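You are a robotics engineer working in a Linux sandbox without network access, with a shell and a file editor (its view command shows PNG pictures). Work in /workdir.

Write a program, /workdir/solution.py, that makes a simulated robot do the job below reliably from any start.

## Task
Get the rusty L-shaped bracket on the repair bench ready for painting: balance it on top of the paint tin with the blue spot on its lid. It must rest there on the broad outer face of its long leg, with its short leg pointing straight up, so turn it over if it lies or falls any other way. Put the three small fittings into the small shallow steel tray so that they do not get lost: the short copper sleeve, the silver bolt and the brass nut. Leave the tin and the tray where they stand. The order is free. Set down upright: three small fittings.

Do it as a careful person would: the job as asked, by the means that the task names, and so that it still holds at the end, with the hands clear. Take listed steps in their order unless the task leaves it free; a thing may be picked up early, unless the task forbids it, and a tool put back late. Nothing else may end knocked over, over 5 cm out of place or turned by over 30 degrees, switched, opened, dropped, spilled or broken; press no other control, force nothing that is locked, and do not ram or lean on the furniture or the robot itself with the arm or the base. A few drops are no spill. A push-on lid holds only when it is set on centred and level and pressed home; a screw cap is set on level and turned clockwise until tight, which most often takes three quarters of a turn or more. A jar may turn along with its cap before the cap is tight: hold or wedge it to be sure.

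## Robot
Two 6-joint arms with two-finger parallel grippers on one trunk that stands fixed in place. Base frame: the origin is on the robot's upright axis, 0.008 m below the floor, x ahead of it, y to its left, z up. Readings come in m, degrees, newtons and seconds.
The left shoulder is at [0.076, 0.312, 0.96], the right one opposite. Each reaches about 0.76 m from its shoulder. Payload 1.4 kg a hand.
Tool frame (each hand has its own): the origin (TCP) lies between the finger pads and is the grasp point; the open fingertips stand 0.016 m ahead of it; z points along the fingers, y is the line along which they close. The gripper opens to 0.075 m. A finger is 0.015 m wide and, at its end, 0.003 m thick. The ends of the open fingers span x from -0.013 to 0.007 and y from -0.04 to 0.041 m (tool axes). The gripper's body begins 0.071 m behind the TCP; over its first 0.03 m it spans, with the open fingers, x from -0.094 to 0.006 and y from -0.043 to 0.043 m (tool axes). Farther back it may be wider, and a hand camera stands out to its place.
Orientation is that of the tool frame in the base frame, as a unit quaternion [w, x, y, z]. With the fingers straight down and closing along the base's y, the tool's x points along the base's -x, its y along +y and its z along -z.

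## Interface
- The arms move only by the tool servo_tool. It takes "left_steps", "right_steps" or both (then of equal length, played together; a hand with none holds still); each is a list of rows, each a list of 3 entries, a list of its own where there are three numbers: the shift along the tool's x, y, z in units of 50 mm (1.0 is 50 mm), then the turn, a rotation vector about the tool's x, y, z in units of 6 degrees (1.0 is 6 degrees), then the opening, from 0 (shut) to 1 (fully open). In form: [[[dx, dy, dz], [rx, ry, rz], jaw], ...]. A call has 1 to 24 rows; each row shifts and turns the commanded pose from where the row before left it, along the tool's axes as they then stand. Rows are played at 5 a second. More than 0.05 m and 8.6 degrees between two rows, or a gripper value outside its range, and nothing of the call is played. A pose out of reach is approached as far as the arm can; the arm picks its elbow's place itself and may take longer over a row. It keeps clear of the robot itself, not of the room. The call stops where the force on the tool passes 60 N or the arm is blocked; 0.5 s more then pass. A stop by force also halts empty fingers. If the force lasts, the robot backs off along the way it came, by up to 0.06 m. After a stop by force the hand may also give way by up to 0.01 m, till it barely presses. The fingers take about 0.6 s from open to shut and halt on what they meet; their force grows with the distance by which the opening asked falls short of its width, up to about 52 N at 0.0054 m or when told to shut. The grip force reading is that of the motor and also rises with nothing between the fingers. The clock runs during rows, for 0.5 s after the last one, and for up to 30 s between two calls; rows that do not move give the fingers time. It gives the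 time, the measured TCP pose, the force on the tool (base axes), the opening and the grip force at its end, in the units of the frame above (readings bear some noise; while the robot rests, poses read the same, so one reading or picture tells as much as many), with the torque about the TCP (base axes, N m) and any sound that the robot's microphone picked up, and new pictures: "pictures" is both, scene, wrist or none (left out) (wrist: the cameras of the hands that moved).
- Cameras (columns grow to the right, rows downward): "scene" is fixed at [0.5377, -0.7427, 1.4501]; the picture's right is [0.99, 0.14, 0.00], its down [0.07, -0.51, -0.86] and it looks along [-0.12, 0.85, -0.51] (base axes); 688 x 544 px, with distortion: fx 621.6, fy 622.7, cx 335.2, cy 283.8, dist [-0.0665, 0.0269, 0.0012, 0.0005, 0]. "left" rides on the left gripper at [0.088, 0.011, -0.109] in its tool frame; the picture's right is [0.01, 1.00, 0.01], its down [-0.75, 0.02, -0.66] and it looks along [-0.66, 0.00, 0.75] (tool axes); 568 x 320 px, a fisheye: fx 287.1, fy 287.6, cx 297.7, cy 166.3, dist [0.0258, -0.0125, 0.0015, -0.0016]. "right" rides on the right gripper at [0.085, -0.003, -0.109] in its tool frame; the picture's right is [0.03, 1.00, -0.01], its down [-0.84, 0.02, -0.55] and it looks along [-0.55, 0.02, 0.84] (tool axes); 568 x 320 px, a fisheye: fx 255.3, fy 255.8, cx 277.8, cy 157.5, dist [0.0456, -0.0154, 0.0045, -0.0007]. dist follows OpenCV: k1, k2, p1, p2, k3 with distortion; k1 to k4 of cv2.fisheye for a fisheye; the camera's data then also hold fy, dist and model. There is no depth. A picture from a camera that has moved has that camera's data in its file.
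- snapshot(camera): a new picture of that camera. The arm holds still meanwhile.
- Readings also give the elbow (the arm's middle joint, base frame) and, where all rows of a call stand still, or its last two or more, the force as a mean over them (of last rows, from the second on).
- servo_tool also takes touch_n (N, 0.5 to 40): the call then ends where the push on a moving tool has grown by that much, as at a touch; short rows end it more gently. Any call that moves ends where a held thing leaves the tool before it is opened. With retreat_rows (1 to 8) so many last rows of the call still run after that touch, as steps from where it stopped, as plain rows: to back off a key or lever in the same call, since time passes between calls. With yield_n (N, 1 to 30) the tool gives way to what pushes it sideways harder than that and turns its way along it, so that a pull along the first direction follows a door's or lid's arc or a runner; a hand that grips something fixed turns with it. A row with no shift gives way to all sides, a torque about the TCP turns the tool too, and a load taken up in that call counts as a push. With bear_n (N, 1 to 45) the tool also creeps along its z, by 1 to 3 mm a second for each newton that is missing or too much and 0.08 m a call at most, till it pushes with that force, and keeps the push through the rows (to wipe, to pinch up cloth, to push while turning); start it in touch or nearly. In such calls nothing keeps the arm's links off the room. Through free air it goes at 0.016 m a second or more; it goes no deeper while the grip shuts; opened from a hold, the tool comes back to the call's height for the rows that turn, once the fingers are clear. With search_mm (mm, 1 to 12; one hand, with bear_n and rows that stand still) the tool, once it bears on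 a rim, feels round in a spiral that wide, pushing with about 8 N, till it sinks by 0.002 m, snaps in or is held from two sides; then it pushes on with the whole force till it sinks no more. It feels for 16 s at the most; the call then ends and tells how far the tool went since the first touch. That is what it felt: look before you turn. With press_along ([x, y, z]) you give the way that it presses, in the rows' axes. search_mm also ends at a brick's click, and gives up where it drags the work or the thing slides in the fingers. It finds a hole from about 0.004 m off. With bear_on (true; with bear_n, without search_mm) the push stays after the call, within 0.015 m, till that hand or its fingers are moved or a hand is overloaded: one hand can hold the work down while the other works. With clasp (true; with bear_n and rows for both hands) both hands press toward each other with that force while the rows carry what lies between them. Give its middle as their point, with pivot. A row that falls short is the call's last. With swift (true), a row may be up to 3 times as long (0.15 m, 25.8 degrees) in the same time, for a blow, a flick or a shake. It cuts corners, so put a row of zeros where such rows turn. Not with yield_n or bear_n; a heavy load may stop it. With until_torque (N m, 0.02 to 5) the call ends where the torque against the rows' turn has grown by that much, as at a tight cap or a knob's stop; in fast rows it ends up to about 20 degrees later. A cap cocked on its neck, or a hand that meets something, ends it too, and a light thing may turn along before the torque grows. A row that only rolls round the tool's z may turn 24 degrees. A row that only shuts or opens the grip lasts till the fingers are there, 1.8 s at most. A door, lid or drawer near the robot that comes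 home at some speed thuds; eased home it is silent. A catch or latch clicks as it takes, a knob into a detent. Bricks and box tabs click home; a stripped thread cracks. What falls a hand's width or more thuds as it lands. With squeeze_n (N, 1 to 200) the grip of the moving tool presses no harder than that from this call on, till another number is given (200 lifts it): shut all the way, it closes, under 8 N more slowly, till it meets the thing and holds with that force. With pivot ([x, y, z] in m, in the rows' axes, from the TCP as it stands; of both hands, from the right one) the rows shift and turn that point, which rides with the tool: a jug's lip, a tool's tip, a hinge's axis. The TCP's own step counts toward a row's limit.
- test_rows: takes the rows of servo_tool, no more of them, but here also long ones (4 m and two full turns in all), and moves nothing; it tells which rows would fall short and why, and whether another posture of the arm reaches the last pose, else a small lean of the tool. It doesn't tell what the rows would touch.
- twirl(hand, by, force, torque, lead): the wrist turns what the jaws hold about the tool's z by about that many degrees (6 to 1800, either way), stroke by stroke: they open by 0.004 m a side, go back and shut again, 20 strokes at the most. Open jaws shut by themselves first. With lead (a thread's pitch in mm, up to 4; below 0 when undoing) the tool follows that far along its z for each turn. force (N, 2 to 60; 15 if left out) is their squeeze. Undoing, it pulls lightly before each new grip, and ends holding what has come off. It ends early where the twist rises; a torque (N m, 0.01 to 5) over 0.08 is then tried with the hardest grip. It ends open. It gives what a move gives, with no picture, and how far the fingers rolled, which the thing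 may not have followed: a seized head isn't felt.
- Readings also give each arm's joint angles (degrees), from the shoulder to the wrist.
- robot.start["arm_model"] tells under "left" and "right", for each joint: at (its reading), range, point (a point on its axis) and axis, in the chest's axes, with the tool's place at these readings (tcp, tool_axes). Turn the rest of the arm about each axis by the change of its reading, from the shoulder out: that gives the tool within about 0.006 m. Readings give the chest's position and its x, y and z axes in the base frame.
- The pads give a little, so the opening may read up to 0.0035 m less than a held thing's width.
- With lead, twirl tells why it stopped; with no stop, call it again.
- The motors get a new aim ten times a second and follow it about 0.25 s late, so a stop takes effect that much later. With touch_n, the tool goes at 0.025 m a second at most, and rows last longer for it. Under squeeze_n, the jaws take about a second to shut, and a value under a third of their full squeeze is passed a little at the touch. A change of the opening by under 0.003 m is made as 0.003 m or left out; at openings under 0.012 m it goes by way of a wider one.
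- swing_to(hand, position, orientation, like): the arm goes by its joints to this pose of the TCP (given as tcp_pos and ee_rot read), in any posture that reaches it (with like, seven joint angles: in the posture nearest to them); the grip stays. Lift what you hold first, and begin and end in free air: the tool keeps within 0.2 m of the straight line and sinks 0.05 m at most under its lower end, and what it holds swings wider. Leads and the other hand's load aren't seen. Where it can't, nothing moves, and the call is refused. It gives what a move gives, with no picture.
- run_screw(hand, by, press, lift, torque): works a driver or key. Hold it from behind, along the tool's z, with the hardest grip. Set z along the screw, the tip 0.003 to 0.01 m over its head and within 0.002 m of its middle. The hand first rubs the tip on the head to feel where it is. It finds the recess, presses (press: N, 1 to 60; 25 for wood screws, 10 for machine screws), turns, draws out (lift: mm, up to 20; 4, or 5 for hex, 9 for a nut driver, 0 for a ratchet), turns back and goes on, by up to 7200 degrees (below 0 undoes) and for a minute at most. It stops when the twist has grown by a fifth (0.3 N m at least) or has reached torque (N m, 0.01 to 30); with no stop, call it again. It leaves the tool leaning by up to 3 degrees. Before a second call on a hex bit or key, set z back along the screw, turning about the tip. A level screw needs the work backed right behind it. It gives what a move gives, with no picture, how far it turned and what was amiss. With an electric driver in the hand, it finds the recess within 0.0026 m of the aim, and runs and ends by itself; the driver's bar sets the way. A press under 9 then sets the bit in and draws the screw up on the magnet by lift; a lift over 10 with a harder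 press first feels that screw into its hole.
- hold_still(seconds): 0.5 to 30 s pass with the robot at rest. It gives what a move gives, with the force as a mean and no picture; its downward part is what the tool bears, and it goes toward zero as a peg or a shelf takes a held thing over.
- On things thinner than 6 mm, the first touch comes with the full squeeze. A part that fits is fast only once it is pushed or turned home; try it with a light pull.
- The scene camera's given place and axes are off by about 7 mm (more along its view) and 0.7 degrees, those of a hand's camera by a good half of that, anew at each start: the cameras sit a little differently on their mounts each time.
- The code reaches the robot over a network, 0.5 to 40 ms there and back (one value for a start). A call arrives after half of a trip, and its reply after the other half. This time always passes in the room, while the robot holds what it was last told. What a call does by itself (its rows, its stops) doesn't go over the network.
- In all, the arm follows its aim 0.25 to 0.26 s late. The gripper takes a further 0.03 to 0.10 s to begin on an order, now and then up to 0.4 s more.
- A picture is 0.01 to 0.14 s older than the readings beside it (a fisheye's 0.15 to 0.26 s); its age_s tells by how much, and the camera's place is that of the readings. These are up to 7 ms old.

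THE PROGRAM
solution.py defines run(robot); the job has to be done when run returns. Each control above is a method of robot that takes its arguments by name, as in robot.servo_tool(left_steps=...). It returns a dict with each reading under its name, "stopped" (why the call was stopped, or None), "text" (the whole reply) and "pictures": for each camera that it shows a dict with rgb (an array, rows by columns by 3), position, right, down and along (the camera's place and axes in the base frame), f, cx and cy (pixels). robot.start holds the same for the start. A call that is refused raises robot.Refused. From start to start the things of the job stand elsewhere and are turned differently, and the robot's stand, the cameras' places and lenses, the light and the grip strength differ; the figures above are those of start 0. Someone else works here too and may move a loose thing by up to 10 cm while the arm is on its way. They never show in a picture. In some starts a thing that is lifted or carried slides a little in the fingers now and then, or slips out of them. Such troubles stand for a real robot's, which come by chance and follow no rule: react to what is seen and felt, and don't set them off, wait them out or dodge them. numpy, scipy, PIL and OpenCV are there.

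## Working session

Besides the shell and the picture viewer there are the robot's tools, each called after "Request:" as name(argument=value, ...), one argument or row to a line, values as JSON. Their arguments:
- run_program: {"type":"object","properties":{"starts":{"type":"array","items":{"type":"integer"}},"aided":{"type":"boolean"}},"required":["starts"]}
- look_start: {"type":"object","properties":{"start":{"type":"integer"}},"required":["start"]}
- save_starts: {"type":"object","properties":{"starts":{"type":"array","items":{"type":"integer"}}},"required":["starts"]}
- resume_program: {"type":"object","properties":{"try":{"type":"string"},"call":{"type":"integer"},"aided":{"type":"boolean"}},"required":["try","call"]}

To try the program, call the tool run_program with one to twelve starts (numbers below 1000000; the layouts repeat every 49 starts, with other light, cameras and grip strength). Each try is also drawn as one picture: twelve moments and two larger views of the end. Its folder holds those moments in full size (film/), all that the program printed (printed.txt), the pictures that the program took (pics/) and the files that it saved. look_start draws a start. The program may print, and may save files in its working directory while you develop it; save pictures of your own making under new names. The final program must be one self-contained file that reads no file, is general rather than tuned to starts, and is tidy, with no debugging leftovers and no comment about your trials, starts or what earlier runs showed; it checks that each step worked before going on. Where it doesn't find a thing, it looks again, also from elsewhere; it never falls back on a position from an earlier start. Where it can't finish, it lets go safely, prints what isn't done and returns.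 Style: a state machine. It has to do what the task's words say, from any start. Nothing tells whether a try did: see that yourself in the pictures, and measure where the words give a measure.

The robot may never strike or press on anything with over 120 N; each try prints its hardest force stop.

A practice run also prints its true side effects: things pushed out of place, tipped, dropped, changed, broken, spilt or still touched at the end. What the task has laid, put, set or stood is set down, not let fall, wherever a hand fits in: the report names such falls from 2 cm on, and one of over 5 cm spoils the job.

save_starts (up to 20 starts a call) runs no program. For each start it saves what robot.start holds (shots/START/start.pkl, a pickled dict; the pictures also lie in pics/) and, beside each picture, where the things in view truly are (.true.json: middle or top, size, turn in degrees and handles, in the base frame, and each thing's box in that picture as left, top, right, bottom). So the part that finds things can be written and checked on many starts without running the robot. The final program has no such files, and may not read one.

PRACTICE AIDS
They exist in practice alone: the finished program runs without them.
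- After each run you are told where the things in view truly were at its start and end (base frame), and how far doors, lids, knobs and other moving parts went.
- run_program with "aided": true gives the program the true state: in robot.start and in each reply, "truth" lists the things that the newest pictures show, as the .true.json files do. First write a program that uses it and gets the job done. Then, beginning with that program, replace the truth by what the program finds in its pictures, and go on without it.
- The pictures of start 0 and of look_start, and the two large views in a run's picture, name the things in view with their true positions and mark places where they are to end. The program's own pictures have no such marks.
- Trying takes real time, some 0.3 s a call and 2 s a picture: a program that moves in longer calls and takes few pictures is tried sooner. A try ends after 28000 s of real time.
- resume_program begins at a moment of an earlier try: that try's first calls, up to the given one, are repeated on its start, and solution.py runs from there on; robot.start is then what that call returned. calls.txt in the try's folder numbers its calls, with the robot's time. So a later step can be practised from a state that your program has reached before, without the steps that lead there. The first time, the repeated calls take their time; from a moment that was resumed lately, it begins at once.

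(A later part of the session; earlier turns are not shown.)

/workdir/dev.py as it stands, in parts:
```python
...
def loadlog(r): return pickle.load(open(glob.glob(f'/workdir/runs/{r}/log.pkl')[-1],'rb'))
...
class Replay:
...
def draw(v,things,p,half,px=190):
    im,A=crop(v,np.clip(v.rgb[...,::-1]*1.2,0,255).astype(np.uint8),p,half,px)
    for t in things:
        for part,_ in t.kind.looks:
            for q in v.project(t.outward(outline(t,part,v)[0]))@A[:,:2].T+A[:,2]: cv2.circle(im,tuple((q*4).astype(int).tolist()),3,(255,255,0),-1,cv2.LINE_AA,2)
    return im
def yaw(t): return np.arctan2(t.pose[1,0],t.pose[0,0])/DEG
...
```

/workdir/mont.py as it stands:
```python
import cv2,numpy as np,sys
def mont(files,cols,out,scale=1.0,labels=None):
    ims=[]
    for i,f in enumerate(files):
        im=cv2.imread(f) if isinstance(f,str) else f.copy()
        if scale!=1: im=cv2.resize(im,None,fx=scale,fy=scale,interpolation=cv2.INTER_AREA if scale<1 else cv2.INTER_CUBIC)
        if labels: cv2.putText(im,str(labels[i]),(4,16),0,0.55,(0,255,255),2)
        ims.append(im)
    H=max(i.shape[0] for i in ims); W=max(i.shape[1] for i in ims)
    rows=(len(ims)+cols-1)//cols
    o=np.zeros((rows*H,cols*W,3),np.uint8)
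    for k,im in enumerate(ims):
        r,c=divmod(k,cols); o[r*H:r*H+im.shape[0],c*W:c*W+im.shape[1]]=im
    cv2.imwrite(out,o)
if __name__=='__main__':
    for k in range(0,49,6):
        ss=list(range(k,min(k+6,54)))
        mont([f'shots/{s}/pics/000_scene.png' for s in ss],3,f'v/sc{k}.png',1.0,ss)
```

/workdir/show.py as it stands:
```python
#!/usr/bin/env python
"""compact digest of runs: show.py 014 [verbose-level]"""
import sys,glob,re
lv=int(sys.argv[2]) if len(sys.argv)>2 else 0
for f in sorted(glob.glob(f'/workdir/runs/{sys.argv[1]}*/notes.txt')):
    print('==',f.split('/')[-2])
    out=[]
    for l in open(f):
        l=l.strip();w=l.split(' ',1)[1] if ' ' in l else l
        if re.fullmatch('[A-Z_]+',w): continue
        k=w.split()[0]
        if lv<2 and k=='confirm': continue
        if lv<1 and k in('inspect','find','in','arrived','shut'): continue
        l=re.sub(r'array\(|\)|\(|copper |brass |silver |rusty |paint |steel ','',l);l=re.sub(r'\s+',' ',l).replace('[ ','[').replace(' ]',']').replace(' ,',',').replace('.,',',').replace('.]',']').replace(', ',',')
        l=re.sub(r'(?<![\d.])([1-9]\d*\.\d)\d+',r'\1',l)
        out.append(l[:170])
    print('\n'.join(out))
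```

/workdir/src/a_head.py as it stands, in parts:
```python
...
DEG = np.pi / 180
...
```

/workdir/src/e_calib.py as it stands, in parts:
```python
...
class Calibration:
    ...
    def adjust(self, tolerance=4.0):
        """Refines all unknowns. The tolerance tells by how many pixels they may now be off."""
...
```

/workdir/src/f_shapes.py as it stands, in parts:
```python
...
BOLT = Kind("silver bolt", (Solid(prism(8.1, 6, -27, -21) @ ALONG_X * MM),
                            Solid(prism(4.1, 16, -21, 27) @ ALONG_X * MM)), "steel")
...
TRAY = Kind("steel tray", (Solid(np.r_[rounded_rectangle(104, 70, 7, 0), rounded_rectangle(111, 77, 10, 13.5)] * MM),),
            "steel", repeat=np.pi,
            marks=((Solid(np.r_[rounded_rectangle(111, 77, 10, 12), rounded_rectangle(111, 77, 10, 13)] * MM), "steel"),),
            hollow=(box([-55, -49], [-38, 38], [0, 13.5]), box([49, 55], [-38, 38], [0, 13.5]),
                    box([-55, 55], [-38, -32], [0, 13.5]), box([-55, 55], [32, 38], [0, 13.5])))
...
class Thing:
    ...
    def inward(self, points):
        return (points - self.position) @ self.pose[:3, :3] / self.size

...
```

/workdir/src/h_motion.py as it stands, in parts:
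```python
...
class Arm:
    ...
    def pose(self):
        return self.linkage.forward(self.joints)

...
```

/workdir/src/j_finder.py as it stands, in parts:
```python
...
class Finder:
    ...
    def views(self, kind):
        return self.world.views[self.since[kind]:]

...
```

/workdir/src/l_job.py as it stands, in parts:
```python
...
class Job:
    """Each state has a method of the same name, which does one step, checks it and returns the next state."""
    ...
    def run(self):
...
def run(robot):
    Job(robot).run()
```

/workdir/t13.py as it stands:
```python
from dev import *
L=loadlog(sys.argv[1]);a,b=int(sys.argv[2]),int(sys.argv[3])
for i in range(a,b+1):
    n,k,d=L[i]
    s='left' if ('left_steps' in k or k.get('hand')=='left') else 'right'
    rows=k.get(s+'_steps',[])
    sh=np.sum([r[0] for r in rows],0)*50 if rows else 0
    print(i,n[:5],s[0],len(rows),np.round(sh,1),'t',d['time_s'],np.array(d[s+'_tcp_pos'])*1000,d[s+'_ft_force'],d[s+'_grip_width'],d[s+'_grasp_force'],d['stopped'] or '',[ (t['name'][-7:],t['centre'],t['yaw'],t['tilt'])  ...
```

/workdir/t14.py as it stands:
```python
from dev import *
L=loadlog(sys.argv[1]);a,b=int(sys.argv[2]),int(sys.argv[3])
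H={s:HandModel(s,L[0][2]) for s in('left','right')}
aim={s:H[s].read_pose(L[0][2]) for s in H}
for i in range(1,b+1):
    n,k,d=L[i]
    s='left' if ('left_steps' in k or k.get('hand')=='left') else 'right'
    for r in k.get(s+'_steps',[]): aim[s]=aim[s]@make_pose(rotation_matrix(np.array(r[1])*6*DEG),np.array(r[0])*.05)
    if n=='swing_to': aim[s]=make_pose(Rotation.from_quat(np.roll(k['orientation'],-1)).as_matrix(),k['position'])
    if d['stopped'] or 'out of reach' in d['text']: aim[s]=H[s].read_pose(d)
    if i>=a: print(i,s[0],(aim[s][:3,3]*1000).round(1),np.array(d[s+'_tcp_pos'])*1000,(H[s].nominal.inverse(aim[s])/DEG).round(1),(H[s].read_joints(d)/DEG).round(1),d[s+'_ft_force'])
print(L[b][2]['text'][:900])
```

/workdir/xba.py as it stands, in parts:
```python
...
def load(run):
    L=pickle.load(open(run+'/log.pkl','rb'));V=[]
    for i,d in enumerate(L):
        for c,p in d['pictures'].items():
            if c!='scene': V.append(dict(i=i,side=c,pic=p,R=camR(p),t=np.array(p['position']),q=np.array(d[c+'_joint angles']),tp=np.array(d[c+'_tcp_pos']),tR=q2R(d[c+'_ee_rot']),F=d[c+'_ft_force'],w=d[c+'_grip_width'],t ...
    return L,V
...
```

```bash
cd /workdir; python show.py 014 | grep -v "TROUBLE the .* met some"
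```

```text
== 014_start1
[76] plan bolt 0 tray left 5.2 w 8 [[16,45,58,71,10,53],34,0.0,[-10,34,74,71,12,86],18,0.0]
[109] down 1.5 [-0.178 0.035 -1.4] [3.9,0.0,5.1]
[117] plan nut 0 tray left 6.2 w 23 [[-15,42,74,19,-20,-19],49,0.0,[-12,10,121,3,-15,-14],33,0.0]
[149] down -0.2 [-2.9 0.464 0.241] [2.5,-1.6,2.0]
[156] plan sleeve 0 tray left 2.7 w 23 [[14,45,61,42,1,1],49,0.0,[-7,26,91,32,3,5],39,0.0]
[194] down 0.1 [-5.5 0.715 -0.122] [4.0,1.0,4.1]
[202] plan bracket 0 tin right 0.4 w 3 [[37,4,119,15,14,15],29,0.0,[44,26,62,49,-12,-12],29,0.0]
[223] down 29.7 [2.9 5.4 -29.0] [4.5,3.7,2.4]
[224] replan True tin 0
[228] down 20.2 [1.3 2.6 -19.9] [6.9,8.0,3.5]
[229] replan True tin 0
[236] down 46.4 [4.8 6.1 -45.5] [5.0,2.9,1.5]
[237] replan True machines 0
[243] down 43.9 [8.0 0.234 -43.0] [1.1,0.9,-4.4]
[244] replan True machines 0
[251] down 42.6 [8.7 3.1 -41.5] [0.0,-0.1,-3.7]
[258] plan bracket 1 tin right 1.0 w 3 [[27,3,121,21,7,9],29,0.0,[58,37,62,77,54,-95],29,-0.0]
[273] TROUBLE the right arm stopped: stopped in row 6 right hand: the held thing left the tool; the commanded pose is now the measured one
[273] replan True tin 0
[278] TROUBLE the bracket is not in the fingers
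[293] plan bracket 1 tin right 1.0 w 3 [[27,0,123,21,5,7],29,0.0,[58,37,62,77,54,-95],29,-0.0]
[313] down 23.1 [-1.0 -2.3 -23.1] [4.6,7.0,1.4]
[318] cpu 152
== 014_start2
[75] plan bolt 0 tray left 3.6 w 8 [[-28,30,83,69,20,94],34,0.0,[-52,43,60,58,8,22],24,0.0]
[105] down -0.8 [0.189 0.233 0.797] [2.5,-2.3,5.7]
[112] plan nut 0 tray left 7.3 w 22 [[-45,53,49,42,-0,-0],48,0.0,[-51,25,95,25,6,8],32,0.0]
[139] down 13.5 [-2.2 3.3 -14.1] [2.1,-2.1,4.7]
[140] replan True tray 0
[151] down 12.9 [-2.9 4.1 -13.7] [1.4,-3.0,3.9]
[152] replan True tray 0
[160] down 15.0 [-1.4 2.3 -14.9] [0.0,0.3,2.5]
[161] replan False machines 0
[177] down 0.0 [-2.3 2.5 -0.032] [4.1,-5.6,4.5]
[185] plan nut 0 tray left 8.3 w 24 [[-46,55,45,45,-5,-8],50,0.0,[-54,25,93,26,-9,-13],34,0.0]
[216] down 13.7 [-2.7 4.0 -14.4] [1.7,-5.2,6.5]
[217] replan True tray 0
[226] down 15.3 [-2.8 4.3 -15.3] [1.8,-2.3,4.2]
[227] replan True tray 0
[240] down 13.6 [-0.356 1.4 -13.5] [4.5,-4.0,5.8]
[241] replan False machines 0
[261] down 0.3 [-1.2 1.4 -0.322] [4.4,-5.3,4.7]
[269] plan nut 0 tray left 7.1 w 24 [[-44,49,57,34,5,6],50,0.0,[-53,24,98,18,1,1],34,0.0]
[297] down 15.3 [-3.8 5.0 -15.3] [2.2,-2.0,3.7]
[301] cpu 198
== 014_start3
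[80] plan bolt 0 tray left 2.2 w 8 [[-17,34,75,55,-11,-33],34,0.0,[-37,19,95,46,-4,-12],34,0.0]
[115] down 0.4 [-0.789 0.208 -0.436] [2.7,-2.8,5.7]
[123] plan nut 0 tray left 4.1 w 19 [[1,15,105,30,-12,-20],45,0.0,[-45,15,104,35,-18,-32],35,0.0]
[155] down 0.9 [-3.1 3.1 -0.926] [1.7,-2.5,5.1]
[162] plan sleeve 0 tray left 2.5 w 21 [[-14,42,62,53,-3,-7],47,0.0,[-44,15,101,42,-11,-25],37,0.0]
[196] down 1.4 [-1.4 1.1 -1.4] [2.7,-2.9,5.4]
[208] plan bracket 0 tin right 1.0 w 30 [[5,13,102,44,-19,-39],56,0.0,[30,21,63,70,11,21],46,0.0]
[250] down 9.1 [1.6 0.669 -9.1] [2.8,1.4,8.5]
[251] replan True tin 0
[270] down 9.9 [1.2 0.503 -9.8] [2.9,2.6,7.8]
[271] replan True tin 0
[286] down 13.1 [1.6 1.1 -12.8] [2.2,2.6,7.5]
[287] replan True machines 0
[292] down 45.4 [4.6 2.1 -45.1] [0.5,0.2,-4.0]
[293] replan True machines 0
[305] down 9.1 [0.973 1.1 -8.9] [0.6,0.2,4.3]
[312] plan bracket 0 tin right 0.7 w 3 [[17,46,52,72,26,67],29,0.0,[41,4,84,64,0,0],29,0.0]
[345] down 5.5 [-1.1 -1.7 -5.4] [1.2,2.4,5.8]
[359] cpu 152
== 014_start4
[76] plan bolt 0 tray left 8.2 w 8 [[-39,65,30,41,-23,-44],34,-0.28,[-38,27,96,10,14,-9],24,-0.28]
[113] down 3.8 [-1.3 1.4 -3.7] [2.9,-1.0,2.0]
[120] plan nut 0 tray left 4.2 w 21 [[-19,-5,131,18,-19,-24],47,0.0,[-50,34,80,28,-14,-18],31,0.0]
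[153] down -0.5 [-3.0 3.5 0.515] [2.0,-4.8,4.1]
[160] plan sleeve 0 tray left 7.4 w 21 [[-11,56,52,19,34,23],37,0.0,[-61,29,95,12,-46,-37],37,0.0]
[190] down 4.0 [-1.1 1.8 -3.9] [0.4,-3.7,2.9]
[197] plan bracket 0 tin right 0.4 w 3 [[1,-13,135,15,11,12],29,0.0,[4,30,58,49,5,5],29,0.0]
[220] down 25.0 [6.2 -0.233 -24.1] [7.8,0.8,4.1]
[221] replan True tin 0
[228] down 39.7 [8.2 -0.753 -38.7] [4.7,0.7,2.1]
[229] replan True tin 0
[234] down 23.1 [3.8 0.174 -22.7] [13.5,2.0,5.7]
[235] replan True machines 0
[257] down 0.0 [-3.4 0.339 -0.023] [3.5,-2.6,2.8]
[265] plan bracket 0 tin right 0.4 w 3 [[-17,4,119,15,-15,-16],29,0.0,[4,30,58,49,5,5],29,0.0]
[286] down 48.5 [10.4 2.2 -47.3] [6.5,0.0,1.8]
[287] replan True tin 0
[293] down 45.5 [8.4 -1.6 -44.5] [1.7,-0.4,-1.7]
[294] replan True tin 0
[299] down 23.2 [4.0 0.142 -22.7] [2.5,0.4,-1.9]
[300] replan True machines 0
[324] down -0.1 [-2.7 -0.241 0.12] [5.1,-0.7,4.0]
[331] plan bracket 0 tin right 0.4 w 3 [[-17,5,118,15,-16,-17],29,0.0,[4,29,58,49,5,5],29,0.0]
[355] down 27.4 [4.9 -0.928 -26.8] [6.8,-0.2,2.6]
[359] cpu 140
```

```bash
cd /workdir && python t14.py 014_start4 214 221 | head -8; python t14.py 014_start3 238 250 | head -13; python t13.py 014_start3 219 240 bracket | grep brack;  python t13.py 014_start2 118 180 nut | grep nut; grep -E "^\[(1[2-8][0-9])\]" runs/014_start2/notes.txt | grep -E "in hand|confirm|arriv|shut|inspect" | cut -c1-150 | head -24; grep -E "^\[(25[2-9])\]" runs/014_start1/notes.txt | cut -c1-200
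```

```text
214 r [ 579. -260. 1115.] [ 574.3 -264.3 1105.6] [ 4.9 32.4 40.2 61.2  3.2  7. ] [ 4.8 33.1 40.  63.2  4.4  7. ] [-6.0, -0.9, -6.9]
215 r [ 580.3 -259.7 1115. ] [ 573.9 -262.9 1105.8] [ 4.7 32.4 40.4 60.8  2.9  7.1] [ 4.7 32.9 40.3 63.1  3.7  7. ] [-3.6, -0.4, -4.0]
216 r [ 581.8 -260.5 1114.8] [ 577.  -263.1 1103.7] [ 4.6 32.5 40.4 60.5  2.8  7.2] [ 4.6 33.1 40.7 62.2  3.4  6.9] [2.5, 0.0, 1.5]
217 r [ 580.9 -261.1 1116.4] [ 577.2 -264.1 1103.9] [ 4.6 32.4 40.2 60.7  3.   7.3] [ 4.5 33.2 40.5 62.3  3.3  6.8] [7.7, 1.9, 3.6]
218 r [ 579.9 -260.9 1117.7] [ 576.8 -263.1 1103.1] [ 4.7 32.2 40.2 60.8  3.2  7.5] [ 4.7 33.2 40.6 62.4  3.7  6.9] [4.7, -0.2, 2.5]
219 r [ 579.9 -260.9 1117.7] [ 576.8 -263.1 1103.1] [ 4.7 32.2 40.2 60.8  3.2  7.5] [ 4.7 33.2 40.6 62.4  3.7  6.9] [4.0, 0.4, 1.7]
220 r [ 582.9 -261.3 1106.1] [ 579.  -263.5 1084.1] [ 4.6 30.9 45.5 57.   3.2  7.4] [ 4.6 32.3 46.2 58.7  3.7  7. ] [7.8, 0.8, 4.1]
221 r [ 578.5 -263.3 1113.8] [ 574.1 -264.9 1104.5] [ 4.6 32.  41.3 60.7  3.6  7.1] [ 4.5 31.9 42.5 61.5  3.8  6.9] [-12.5, -0.8, -10.5]
238 r [ 438.1 -108.3 1092.3] [ 439.5 -109.6 1081. ] [30.7 20.6 56.8 72.4 14.8 19.6] [30.6 21.6 57.5 72.5 15.  19.6] [6.2, 3.6, 2.4]
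239 r [ 438.7 -108.2 1089. ] [ 440.2 -109.5 1078.6] [30.7 20.3 58.  71.5 14.8 19.6] [30.5 21.4 58.5 71.6 15.1 19.7] [7.2, 4.1, 4.1]
240 r [ 438.8 -108.1 1086.7] [ 440.9 -109.  1076.1] [30.7 20.  59.  70.8 14.8 19.6] [30.5 21.5 59.  71.2 15.1 19.7] [4.8, 4.2, 1.8]
241 r [ 438.4 -108.3 1084.7] [ 440.1 -109.5 1074.4] [30.7 19.7 60.  70.1 14.8 19.6] [30.5 21.  60.1 70.5 15.1 19.7] [5.2, 2.8, 2.8]
242 r [ 438.6 -108.2 1083. ] [ 439.7 -110.  1074.8] [30.7 19.5 60.6 69.7 14.8 19.6] [30.5 20.5 60.7 70.1 15.1 19.7] [5.0, 2.4, 2.7]
243 r [ 439.1 -107.7 1081. ] [ 439.7 -109.9 1074.7] [30.7 19.5 61.2 69.2 14.8 19.6] [30.5 20.5 60.7 70.1 15.1 19.7] [5.9, 4.0, 6.1]
244 r [ 439.6 -107.3 1079.1] [ 439.6 -109.9 1074.9] [30.7 19.4 61.7 68.7 14.8 19.6] [30.5 20.3 61.  69.8 15.  19.6] [4.4, 2.9, 4.1]
245 r [ 440.2 -106.9 1077.1] [ 439.3 -109.6 1075.2] [30.7 19.4 62.2 68.2 14.9 19.6] [30.6 20.  61.5 69.5 15.  19.6] [4.0, 2.7, 4.5]
246 r [ 441.  -106.7 1075.1] [ 439.3 -109.6 1075.3] [30.7 19.4 62.7 67.7 14.8 19.6] [30.6 19.7 62.  69.  15.  19.6] [4.4, 2.7, 5.6]
247 r [ 441.7 -106.5 1073.1] [ 439.  -110.4 1075.9] [30.7 19.4 63.2 67.2 14.8 19.6] [30.5 19.2 62.6 68.6 15.  19.6] [3.5, 1.5, 5.9]
248 r [ 442.7 -105.8 1071.1] [ 439.1 -110.4 1075.8] [30.7 19.5 63.6 66.7 14.8 19.6] [30.5 19.2 62.6 68.5 15.  19.5] [4.0, 1.3, 7.3]
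249 r [ 443.6 -105.1 1069.1] [ 439.  -109.9 1075.6] [30.7 19.6 63.9 66.3 14.8 19.6] [30.5 19.  63.1 68.  15.  19.5] [4.7, 2.4, 9.7]
250 r [ 444.6 -104.7 1067.1] [ 438.8 -110.  1076. ] [30.7 19.7 64.3 65.8 14.8 19.6] [30.5 18.6 63.6 67.6 15.  19.5] [2.8, 1.4, 8.5]
229 servo r 2 [0. 0. 0.] t 503.4 [ 445.2 -248.7  977.9] [0.2, 1.0, -4.1] 0.0296 51.4  [('bracket', [0.396, -0.3, 0.966], -132.0, 1)] 
235 servo r 2 [0. 0. 0.] t 511.3 [ 440.5 -110.1 1112. ] [2.7, 0.8, 0.4] 0.0296 50.8  [('bracket', [0.371, -0.121, 1.089], -174.0, 4)] 
127 servo l 2 [0. 0. 0.] t 339.1 [ 473.  -108.4  949. ] [-1.6, 2.1, -2.6] 0.0234 35.6  [('ass nut', [0.47, -0.109, 0.934], -15.0, 2)] 
132 servo l 2 [0. 0. 0.] t 344.4 [350.7 -72.3 961. ] [1.8, -2.2, -0.3] 0.0234 35.7  [('ass nut', [0.346, -0.072, 0.947], -30.0, 1)] 
144 servo l 2 [0. 0. 0.] t 365.5 [349.6 -72.4 961.3] [1.6, -2.7, 0.0] 0.0234 35.0  [('ass nut', [0.343, -0.073, 0.947], -30.0, 1)] 
155 servo l 2 [0. 0. 0.] t 384.8 [352.  -76.7 961.9] [-2.5, 5.0, -1.7] 0.0234 35.3  [('ass nut', [0.348, -0.077, 0.948], -15.0, 1)] 
165 servo l 2 [0. 0. 0.] t 395.5 [ 471.6 -112.8  959.4] [-0.4, -0.1, 1.5] 0.0234 35.4  [('ass nut', [0.467, -0.115, 0.945], -15.0, 1)] 
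[124] arrived 0.2 [-0.508 -1.123 -0.184] [-0.303 -0.292  0.225]
[125] shut 0.0234 0.0223 35.6
[127] in hand brass nut 0.73 0.76 0.57 [-1.819 -1.274  3.955] [-1.03   4.669  0.472]
[132] in hand brass nut 0.67 0.69 0.55 [-0.716 -0.953  1.877] [-0.598  6.818  0.594]
[132] confirm steel tray 0.68 0.8 1.0 [-0.785  0.98   0.   ]
[132] confirm silver bolt 0.26 0.47 1.0 [0.499 2.499 0.   ]
[144] in hand brass nut 0.69 0.76 0.66 [-2.663 -1.216  3.506] [0.034 0.357 1.23 ]
[144] confirm steel tray 0.67 0.8 1.0 [-0.533 -0.406  0.   ]
[144] confirm silver bolt 0.28 0.47 1.0 [ 3.502 -2.871  0.   ]
[155] in hand brass nut 0.72 0.74 0.54 [ 0.75  -1.199  0.034] [-1.278  7.84   0.465]
[155] confirm steel tray 0.67 0.8 1.0 [0.679 0.364 0.   ]
[155] confirm silver bolt 0.36 0.47 1.0 [ 3.312 -6.6    0.   ]
[165] in hand brass nut 0.74 0.74 0.55 [-3.265 -1.629  4.949] [-0.269  2.282 -0.   ]
[165] confirm paint tin 0.65 0.75 0.41 [-0.09   2.308  0.   ]
[165] confirm steel tray 0.74 0.8 0.39 [-0.291 -5.901  0.   ]
[165] confirm copper sleeve 0.8 0.8 0.45 [ 1.374 -1.147  0.   ]
[165] confirm silver bolt 0.55 0.47 0.23 [ 3.96  -5.011  0.   ]
[185] inspect brass nut [(0.85, 0), (0.85, 0), (0.85, 0), (0.85, 0)] [(1.0, 1.087, array([ 0.48 , -0.123,  0.896]), array([ 1.831, -1.968,  0.022]))]
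[185] confirm paint tin 0.74 0.75 0.7 [0.497 3.513 0.   ]
[185] confirm steel tray 0.87 0.8 0.74 [-3.399  2.032  0.   ]
[185] confirm copper sleeve 0.0 0.8 0.0 [ 0.403 -1.5    0.   ]
[185] confirm brass nut 0.81 0.85 1.0 [-0.268  0.101  0.   ]
[185] confirm silver bolt 0.65 0.47 0.88 [ 7.168 -3.418  0.   ]
[252] RELEASE
[258] inspect rusty bracket [(0.79, 1), (0.38, 0), (0.23, 1), (0.07, 0)] [(0.95, 0.998, array([ 0.467, -0.208,  0.908]), array([-41.03 , -10.495,  15.   ]))]
[258] confirm rusty bracket 0.7 0.79 0.95 [-0.068 -0.003  0.   ]
[258] INSPECT
[258] CHOOSE
[258] plan rusty bracket 1 paint tin right 1.0 w 3 [(array([ 27.,   3., 121.,  21.,   7.,   9.]), 29, 0.0), (array([ 58.,  37.,  62.,  77.,  54., -95.]), 29, -0.0)]
[258] APPROACH
```

```bash
cd /workdir && cat >> dev.py <<'E'
def replay(r,stop,quiet=True):
    """re-runs the Job on a logged run up to call `stop` (code must be unchanged in its calls)"""
    global note
    old=note
    if quiet: note=lambda *a: None
    J=Job(Replay(r,stop))
    try: J.run()
    except End: pass
    note=old
    return J
E
cat > /tmp/a.py <<'E'
from dev import *
J=replay('014_start2',133);W=J.world;P=J.plan;tr=J.things[TRAY]
print('tray',tr.position,yaw(tr),tr.size,'bolt',J.things[BOLT].position,yaw(J.things[BOLT]),'h',W.height)
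print('placed',P.placed.position,tr.inward(P.placed.position),'back',P.put.back,'load',(P.arm.pose@P.arm.load.pose)[:3,3],P.arm.load.pose[:3,3])
held=replace(P.arm.load,pose=W.views[-1].tool@P.arm.load.pose)
mont([draw(v,[tr,J.things[BOLT]]+([P.placed,held] if v is W.views[-1] else []),tr.position,.08,380) for v in (W.views[-5],W.views[-4],W.views[-1])],3,'v/a.png',1)
E
PYTHONPATH=. python /tmp/a.py; python t13.py 014_start2 100 135 nut bolt tray | grep -o "\[(.*"
```

```text
[('ge bolt', [0.355, -0.095, 0.903], -77.0, 4), ('ass nut', [0.475, -0.116, 0.898], -15.0, 0), ('ip tray', [0.365, -0.096, 0.9], 135.0, 0)] 
[('ge bolt', [0.355, -0.095, 0.903], -77.0, 4), ('ass nut', [0.475, -0.116, 0.898], -15.0, 0), ('ip tray', [0.365, -0.096, 0.9], 135.0, 0)] 
[('ge bolt', [0.355, -0.095, 0.903], -77.0, 4), ('ass nut', [0.475, -0.116, 0.898], -15.0, 0), ('ip tray', [0.365, -0.096, 0.9], 135.0, 0)] 
[('ge bolt', [0.355, -0.095, 0.903], -77.0, 4), ('ass nut', [0.47, -0.109, 0.934], -15.0, 2), ('ip tray', [0.365, -0.096, 0.9], 135.0, 0)] 
[('ge bolt', [0.355, -0.095, 0.903], -77.0, 4), ('ass nut', [0.346, -0.072, 0.947], -30.0, 1), ('ip tray', [0.365, -0.096, 0.9], 135.0, 0)] Traceback (most recent call last):
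  File "/tmp/a.py", line 1, in <module>
    from dev import *
  File "/workdir/dev.py", line 3, in <module>
    for _f in sorted(glob.glob('/workdir/src/[a-z]_*.py')): exec(compile(open(_f).read(),_f,'exec'))
                                                            ~~~~^^^^^^^^^^^^^^^^^^^^^^^^^^^^^^^^^^^^
  File "/workdir/src/a_head.py", line 17, in <module>
    import cv2
ModuleNotFoundError: No module named 'cv2'
```

View /workdir/v/a.png

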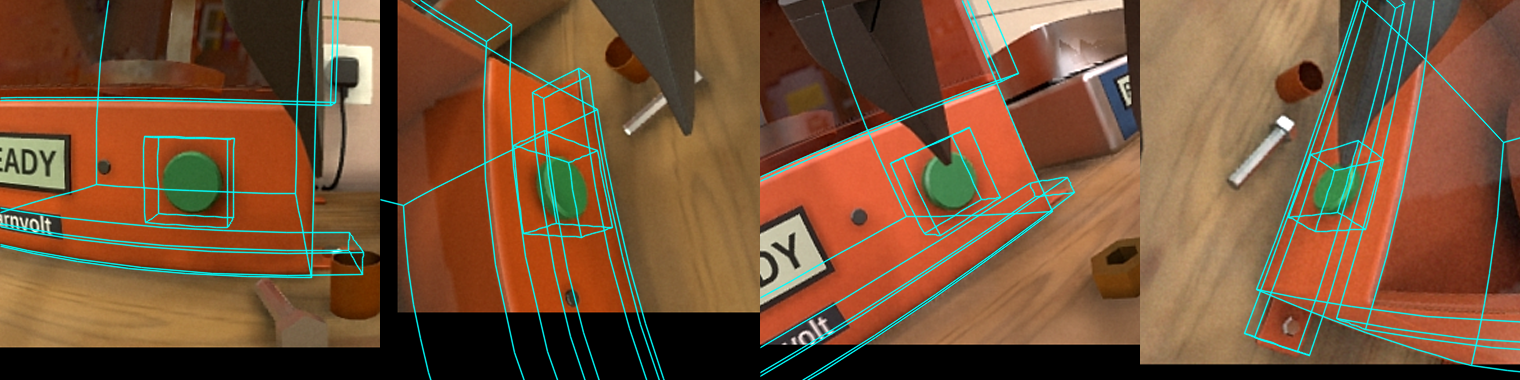

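```bash
cd /workdir && cp /tmp/a.py ta.py && python ta.py;  grep -E "^\[(9[0-9]|10[0-9]|11[0-2])\]" runs/014_start2/notes.txt | grep -E "in hand|confirm|arriv|shut|inspect" | cut -c1-170
```

```text
tray [ 0.369 -0.1    0.891] 134.01417666772937 0.9453324559667561 bolt [ 0.357 -0.101  0.902] -76.10997425674148 h 0.8911461361398361
placed [ 0.352 -0.083  0.9  ] [ 0.026 -0.     0.01 ] back [-0.074  0.133  0.988] load [ 0.352 -0.079  0.941] [ 0.003 -0.     0.012]
[90] in hand silver bolt 0.17 0.26 0.29 [-4.127 -1.554 -4.951] [  2.489 -19.098   0.361]
[93] in hand silver bolt 0.32 0.37 0.3 [-4.211 -1.685 -2.052] [ -0.982 -11.559   1.811]
[93] confirm steel tray 0.73 0.8 0.87 [1.361 2.324 0.   ]
[93] confirm brass nut 0.82 0.85 1.0 [ 0.549 -0.355  0.   ]
[112] inspect silver bolt [(0.47, 0), (0.47, 0), (0.47, 0), (0.37, 0)] [(1.0, 0.97, array([ 0.358, -0.101,  0.902]), array([-0.625, -4.561, -0.093]))]
[112] confirm steel tray 0.72 0.8 0.77 [ 1.84  -0.686  0.   ]
[112] confirm brass nut 0.0 0.85 0.0 [ 0.403 -1.5    0.   ]
[112] confirm silver bolt 0.73 0.47 0.9 [-1.885 -0.576  0.   ]
```

View /workdir/v/a.png

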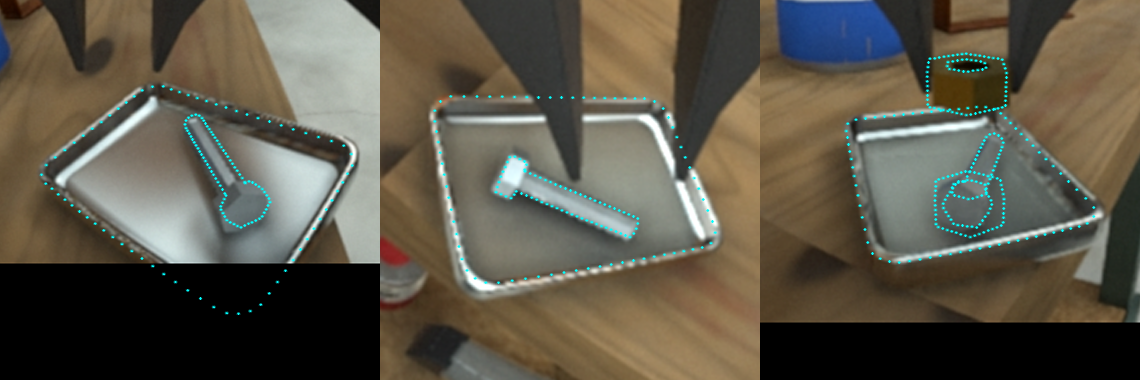

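```bash
cd /workdir && python t13.py 014_start1 270 280 bracket | cut -c1-200; grep -E "^\[(27[0-9]|30[0-9]|31[0-9])\]" runs/014_start1/notes.txt | grep -E "in hand|arriv|shut|inspect" | cut -c1-170;  python t13.py 014_start1 281 318 bracket | grep -E "brack|^31[3-8]" | cut -c1-200; python - <<'E'
from dev import *
L=loadlog('014_start1')
print(L[273][2]['text'][-400:])
ims=[L[i][2]['pictures']['right']['rgb'][::-1,::-1,::-1] for i in range(259,318) if 'right' in L[i][2]['pictures']]
mont(ims[:2]+ims[-4:],3,'v/a.png',.8)
E
```

```text
270 servo r 1 [ 1.6 -0.2  1.3] t 519.8 [ 409.7 -131.3  927.7] [-0.6, 0.5, 2.9] 0.0286 0.0   
271 servo r 1 [0.5 0.3 1.3] t 520.5 [ 409.8 -130.8  926.8] [-0.3, 0.4, 1.6] 0.0286 0.1   
272 servo r 3 [0. 0. 0.] t 521.8 [ 410.  -131.2  925.8] [0.9, 0.0, 1.7] 0.0046 50.9   
273 servo r 6 [-36.5  -0.8 -41.2] t 523.5 [ 407.6 -131.   971.5] [-1.7, -0.3, -2.6] 0.0 39.4 stopped in row 6 (right hand): the held thing left the tool; the commanded pose is now the measured one  
274 servo r 24 [-92.1 -43.7 -53.1] t 528.9 [ 442.6  -69.2 1063.9] [-4.3, -8.7, -3.8] 0.0 39.3   
275 servo r 14 [-24.1 -58.3 -57.8] t 532.2 [ 433.6    2.8 1110.3] [2.8, 7.0, 3.7] 0.0 39.6   
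276 swing r 0 0 t 532.9 [ 433.3    3.1 1108.7] [-1.0, -3.2, -0.6] 0.0 39.7   
277 servo r 1 [-4.2  0.1  2. ] t 533.6 [ 432.     3.7 1103.9] [2.4, 4.0, 2.6] 0.0 39.0   
278 servo r 2 [0. 0. 0.] t 534.5 [ 432.     3.7 1103.8] [0.7, 2.8, 2.5] 0.0 38.7  [('bracket', [0.434, -0.212, 0.908], -71.0, 90)] 
279 servo r 24 [385.1  99.5 147. ] t 540.4 [ 370.8 -425.6 1108.2] [6.9, -1.5, 4.8] 0.0 39.2   
280 servo r 9 [ 50.4 -53.6 -21.2] t 542.8 [ 303.3 -468.3 1117.4] [-0.5, 2.1, -1.5] 0.0 38.6   
[271] arrived 0.4 [ 0.343  0.041 -0.335] [-0.033 -1.067 -0.042]
[272] shut 0.0046 0.003 50.9
[278] in hand rusty bracket 0.01 0.03 0.74 [11.302 -0.177  5.76 ] [-0.884 25.068  3.577]
[305] arrived 0.3 [ 0.021  0.037 -0.31 ] [-0.006 -0.704  0.512]
[306] shut 0.0046 0.0029 50.9
[308] in hand rusty bracket 0.87 0.87 0.78 [-0.359 -0.521  1.189] [0.435 0.502 0.488]
[312] in hand rusty bracket 0.85 0.86 0.79 [-0.17   0.002  1.141] [ 0.362 -2.41   0.362]
282 servo r 2 [0. 0. 0.] t 547.9 [ 375.7   -5.9 1096. ] [-4.6, -2.6, -2.9] 0.0 39.1  [('bracket', [0.434, -0.212, 0.908], -71.0, 90)] 
285 servo l 2 [0. 0. 0.] t 557.5 [ 464.1  214.6 1090.4] [-1.1, 1.3, 0.5] 0.0381 0.1  [('bracket', [0.434, -0.212, 0.908], -71.0, 90)] 
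289 servo r 2 [0. 0. 0.] t 569.7 [ 520.9  -70.3 1140.5] [-0.1, -0.4, 0.9] 0.0 39.5  [('bracket', [0.434, -0.212, 0.908], -71.0, 90)] 
291 servo r 2 [0. 0. 0.] t 578.8 [398.3 -48.5 967.2] [2.1, 3.5, -0.5] 0.0 39.5  [('bracket', [0.434, -0.212, 0.908], -71.0, 90)] 
293 servo r 2 [0. 0. 0.] t 584.5 [ 478.8 -217.7 1011.5] [-2.2, 0.5, -0.3] 0.0 39.4  [('bracket', [0.434, -0.212, 0.908], -71.0, 90)] 
297 servo r 2 [0. 0. 0.] t 596.3 [ 392.9 -138.6  969.8] [3.0, 2.3, 1.3] 0.029 0.0  [('bracket', [0.434, -0.212, 0.908], -71.0, 90)] 
308 servo r 2 [0. 0. 0.] t 607.2 [ 389.6 -137.8  963.1] [-0.7, 0.6, -4.9] 0.0046 51.0  [('bracket', [0.423, -0.216, 0.943], -71.0, 88)] 
312 servo r 2 [0. 0. 0.] t 618.1 [ 432.6    6.1 1100.9] [-1.6, -6.1, -4.2] 0.0046 50.6  [('bracket', [0.486, 0.06, 1.088], 62.0, 1)] 
313 servo r 2 [-10.1   0.8   6.4] t 619.7 [ 432.8    8.5 1080.3] [4.6, 7.0, 1.4] 0.0046 50.8   
314 servo r 3 [-17.2   0.6  10.2] t 620.9 [ 431.     6.3 1073.5] [3.6, 7.4, 1.7] 0.0046 51.0   
315 servo r 3 [0. 0. 0.] t 622.2 [ 431.9    8.4 1073. ] [2.1, 5.4, 1.1] 0.0186 0.1   
316 servo r 8 [ 36.7 -33.5 -25.4] t 624.6 [ 449.2   34.9 1128.7] [-0.7, -4.9, -1.3] 0.0186 0.0   
317 servo r 24 [461.9  81.8 130.9] t 629.9 [ 372.8 -435.  1121.8] [2.0, 0.9, 2.4] 0.0186 0.1   
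318 servo r 8 [ 58.1 -46.2 -15.8] t 632.1 [ 304.2 -470.  1118. ] [0.0, 1.7, -2.5] 0.0186 0.0   
0.0
right_grasp_force: 39.4
right_joint angles: [27.9, -0.8, 0.0, 113.9, 26.7, 96.2, 6.4]
right_elbow: [0.0739, -0.2921, 1.2243]
right joints allow a turn about the tool's z of: [110.0, -130.0]
chest position: [0.0, -0.0001, 0.9599]
chest axes: [[1.0, 0.0, 0.0], [0.0, 1.0, 0.0], [0.0, 0.0, 1.0]]
stopped in row 6 (right hand): the held thing left the tool; the commanded pose is now the measured one
```

View /workdir/v/a.png

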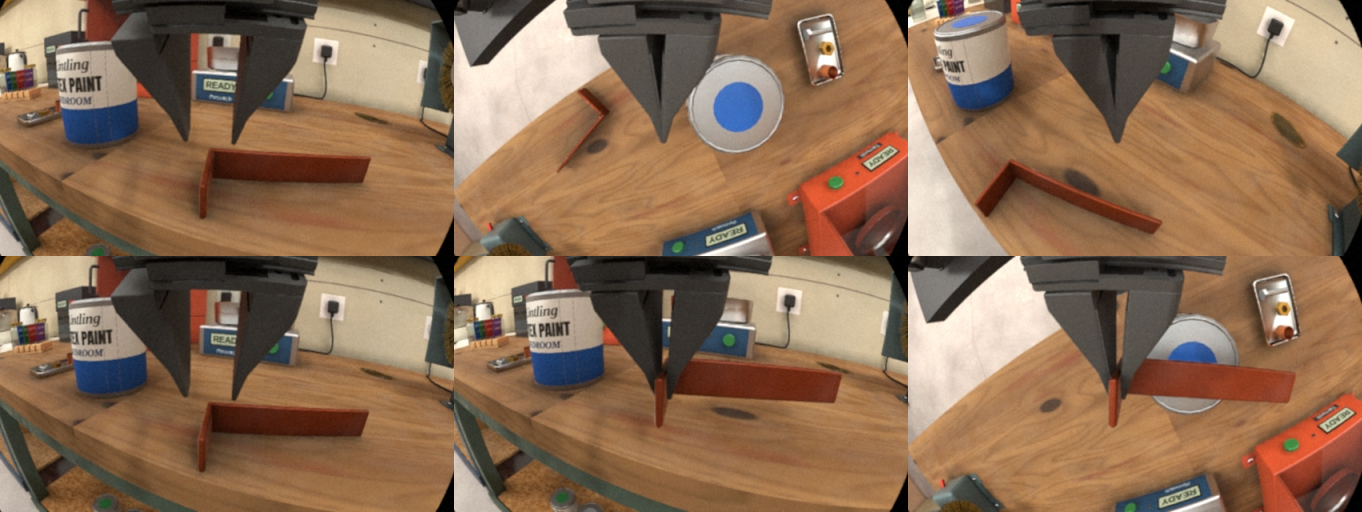

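```bash
cd /workdir && grep -h "in hand rusty" runs/014_start[34]/notes.txt | cut -c1-120 | head -14; python t13.py 014_start3 229 345 bracket | grep -E "brack" | grep -E " 5[01]\.[0-9] " | sed 's/servo.*\[(/ /' | tr '\n' ' '; python t13.py 014_start4 200 300 bracket | grep -E "brack" | grep -E " (4[89]|5[0-9])\.[0-9] +\[" | sed 's/servo.*\[(/ /' | tr '\n' ' '
cat > ta.py <<'E'
from dev import *
J=replay('014_start3',236);W=J.world;P=J.plan;C=W.calibration
for k in range(2):
    for v in W.views[-3:]:
        p=v.tool@P.arm.load.pose;print(v.slack/DEG,p[2,:2]/DEG,p[:3,3])
    C.SLACK_SPREAD=C.SLACK_SPREAD*4;C.adjust(20)
E
python ta.py
```

```text
[229] in hand rusty bracket 0.86 0.86 0.43 [-0.623  0.368  1.637] [-0.989  1.469  0.499]
[235] in hand rusty bracket 0.86 0.86 0.42 [-2.116  0.31   7.304] [ 0.622 -2.872 -0.519]
[255] in hand rusty bracket 0.87 0.88 0.41 [-1.294  0.441  6.812] [ 0.414 -2.237 -0.069]
[276] in hand rusty bracket 0.8 0.83 0.41 [ 0.358  0.443 10.295] [-0.366 -4.803  0.41 ]
[292] in hand rusty bracket 0.87 0.89 0.42 [-0.821  0.376  8.956] [-0.108 -4.505  0.126]
[295] in hand rusty bracket 0.84 0.89 0.41 [-1.846  0.33   9.159] [ 0.621 -3.895 -0.155]
[327] in hand rusty bracket 0.88 0.82 0.78 [-1.251  1.223  2.249] [-0.582 -0.718  0.309]
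[331] in hand rusty bracket 0.86 0.88 0.79 [2.526 0.421 2.137] [0.389 0.521 0.55 ]
[212] in hand rusty bracket 0.91 0.9 0.77 [ 0.459  0.356 -2.184] [-0.295 -0.467 -0.438]
[219] in hand rusty bracket 0.78 0.78 0.77 [ 0.01   0.368 -2.034] [-0.038  1.102 -0.361]
[228] in hand rusty bracket 0.77 0.76 0.77 [-0.587  0.262 -0.654] [ 0.082  1.164 -0.383]
[233] in hand rusty bracket 0.81 0.81 0.77 [ 0.647  0.104 -2.849] [-0.277  0.523 -0.567]
[239] in hand rusty bracket 0.92 0.92 0.77 [ 1.032  0.006 -3.265] [-0.024 -0.063 -0.504]
[279] in hand rusty bracket 0.91 0.91 0.78 [ 0.193  0.137 -2.519] [-0.24  -0.84  -0.497]
229  'bracket', [0.396, -0.3, 0.966], -132.0, 1)]  235  'bracket', [0.371, -0.121, 1.089], -174.0, 4)]  255  'bracket', [0.368, -0.128, 1.089], -149.0, 4)]  276  'bracket', [0.368, -0.128, 1.087], -149.0, 7)]  292  'bracket', [0.486, -0.248, 0.963], -142.0, 7)]  295  'bracket', [0.486, -0.248, 0.963], -142.0, 7)]  327  'bracket', [0.487, -0.248, 0.97], -143.0, 2)]  331  'bracket', [0.385, -0.131, 1.086], -49.0, 2)]  212  'bracket', [0.399, -0.237, 0.964], 76.0, 2)]  219  'bracket', [0.582, -0.186, 1.096], 88.0, 1)]  228  'bracket', [0.582, -0.186, 1.092], 88.0, 1)]  233  'bracket', [0.582, -0.187, 1.097], 88.0, 1)]  239  'bracket', [0.441, -0.306, 0.974], 97.0, 0)]  279  'bracket', [0.445, -0.304, 0.964], 96.0, 1)]  286  'bracket', [0.582, -0.189, 1.1], 88.0, 1)]  293  'bracket', [0.585, -0.185, 1.098], 83.0, 0)]  298  'bracket', [0.585, -0.186, 1.098], 83.0, 0)]  [-0.222 -0.019 -0.067  0.072  0.162 -0.087] [0.285 0.103] [ 0.387 -0.299  0.94 ]
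[ 0.071  0.117 -0.045 -0.063  0.078 -0.068] [0.067 0.142] [ 0.388 -0.294  0.935]
[-0.016  0.11   0.012 -0.011  0.047 -0.018] [-0.1  -0.19] [ 0.361 -0.114  1.064]
[-0.35   0.15  -0.31   0.257 -0.17  -0.19 ] [-0.277  0.069] [ 0.387 -0.299  0.942]
[ 0.025  0.135 -0.108  0.009 -0.133 -0.057] [-0.477  0.193] [ 0.387 -0.293  0.937]
[ 0.065  0.328 -0.216  0.071  0.091  0.015] [-0.466 -0.374] [ 0.361 -0.114  1.067]
```

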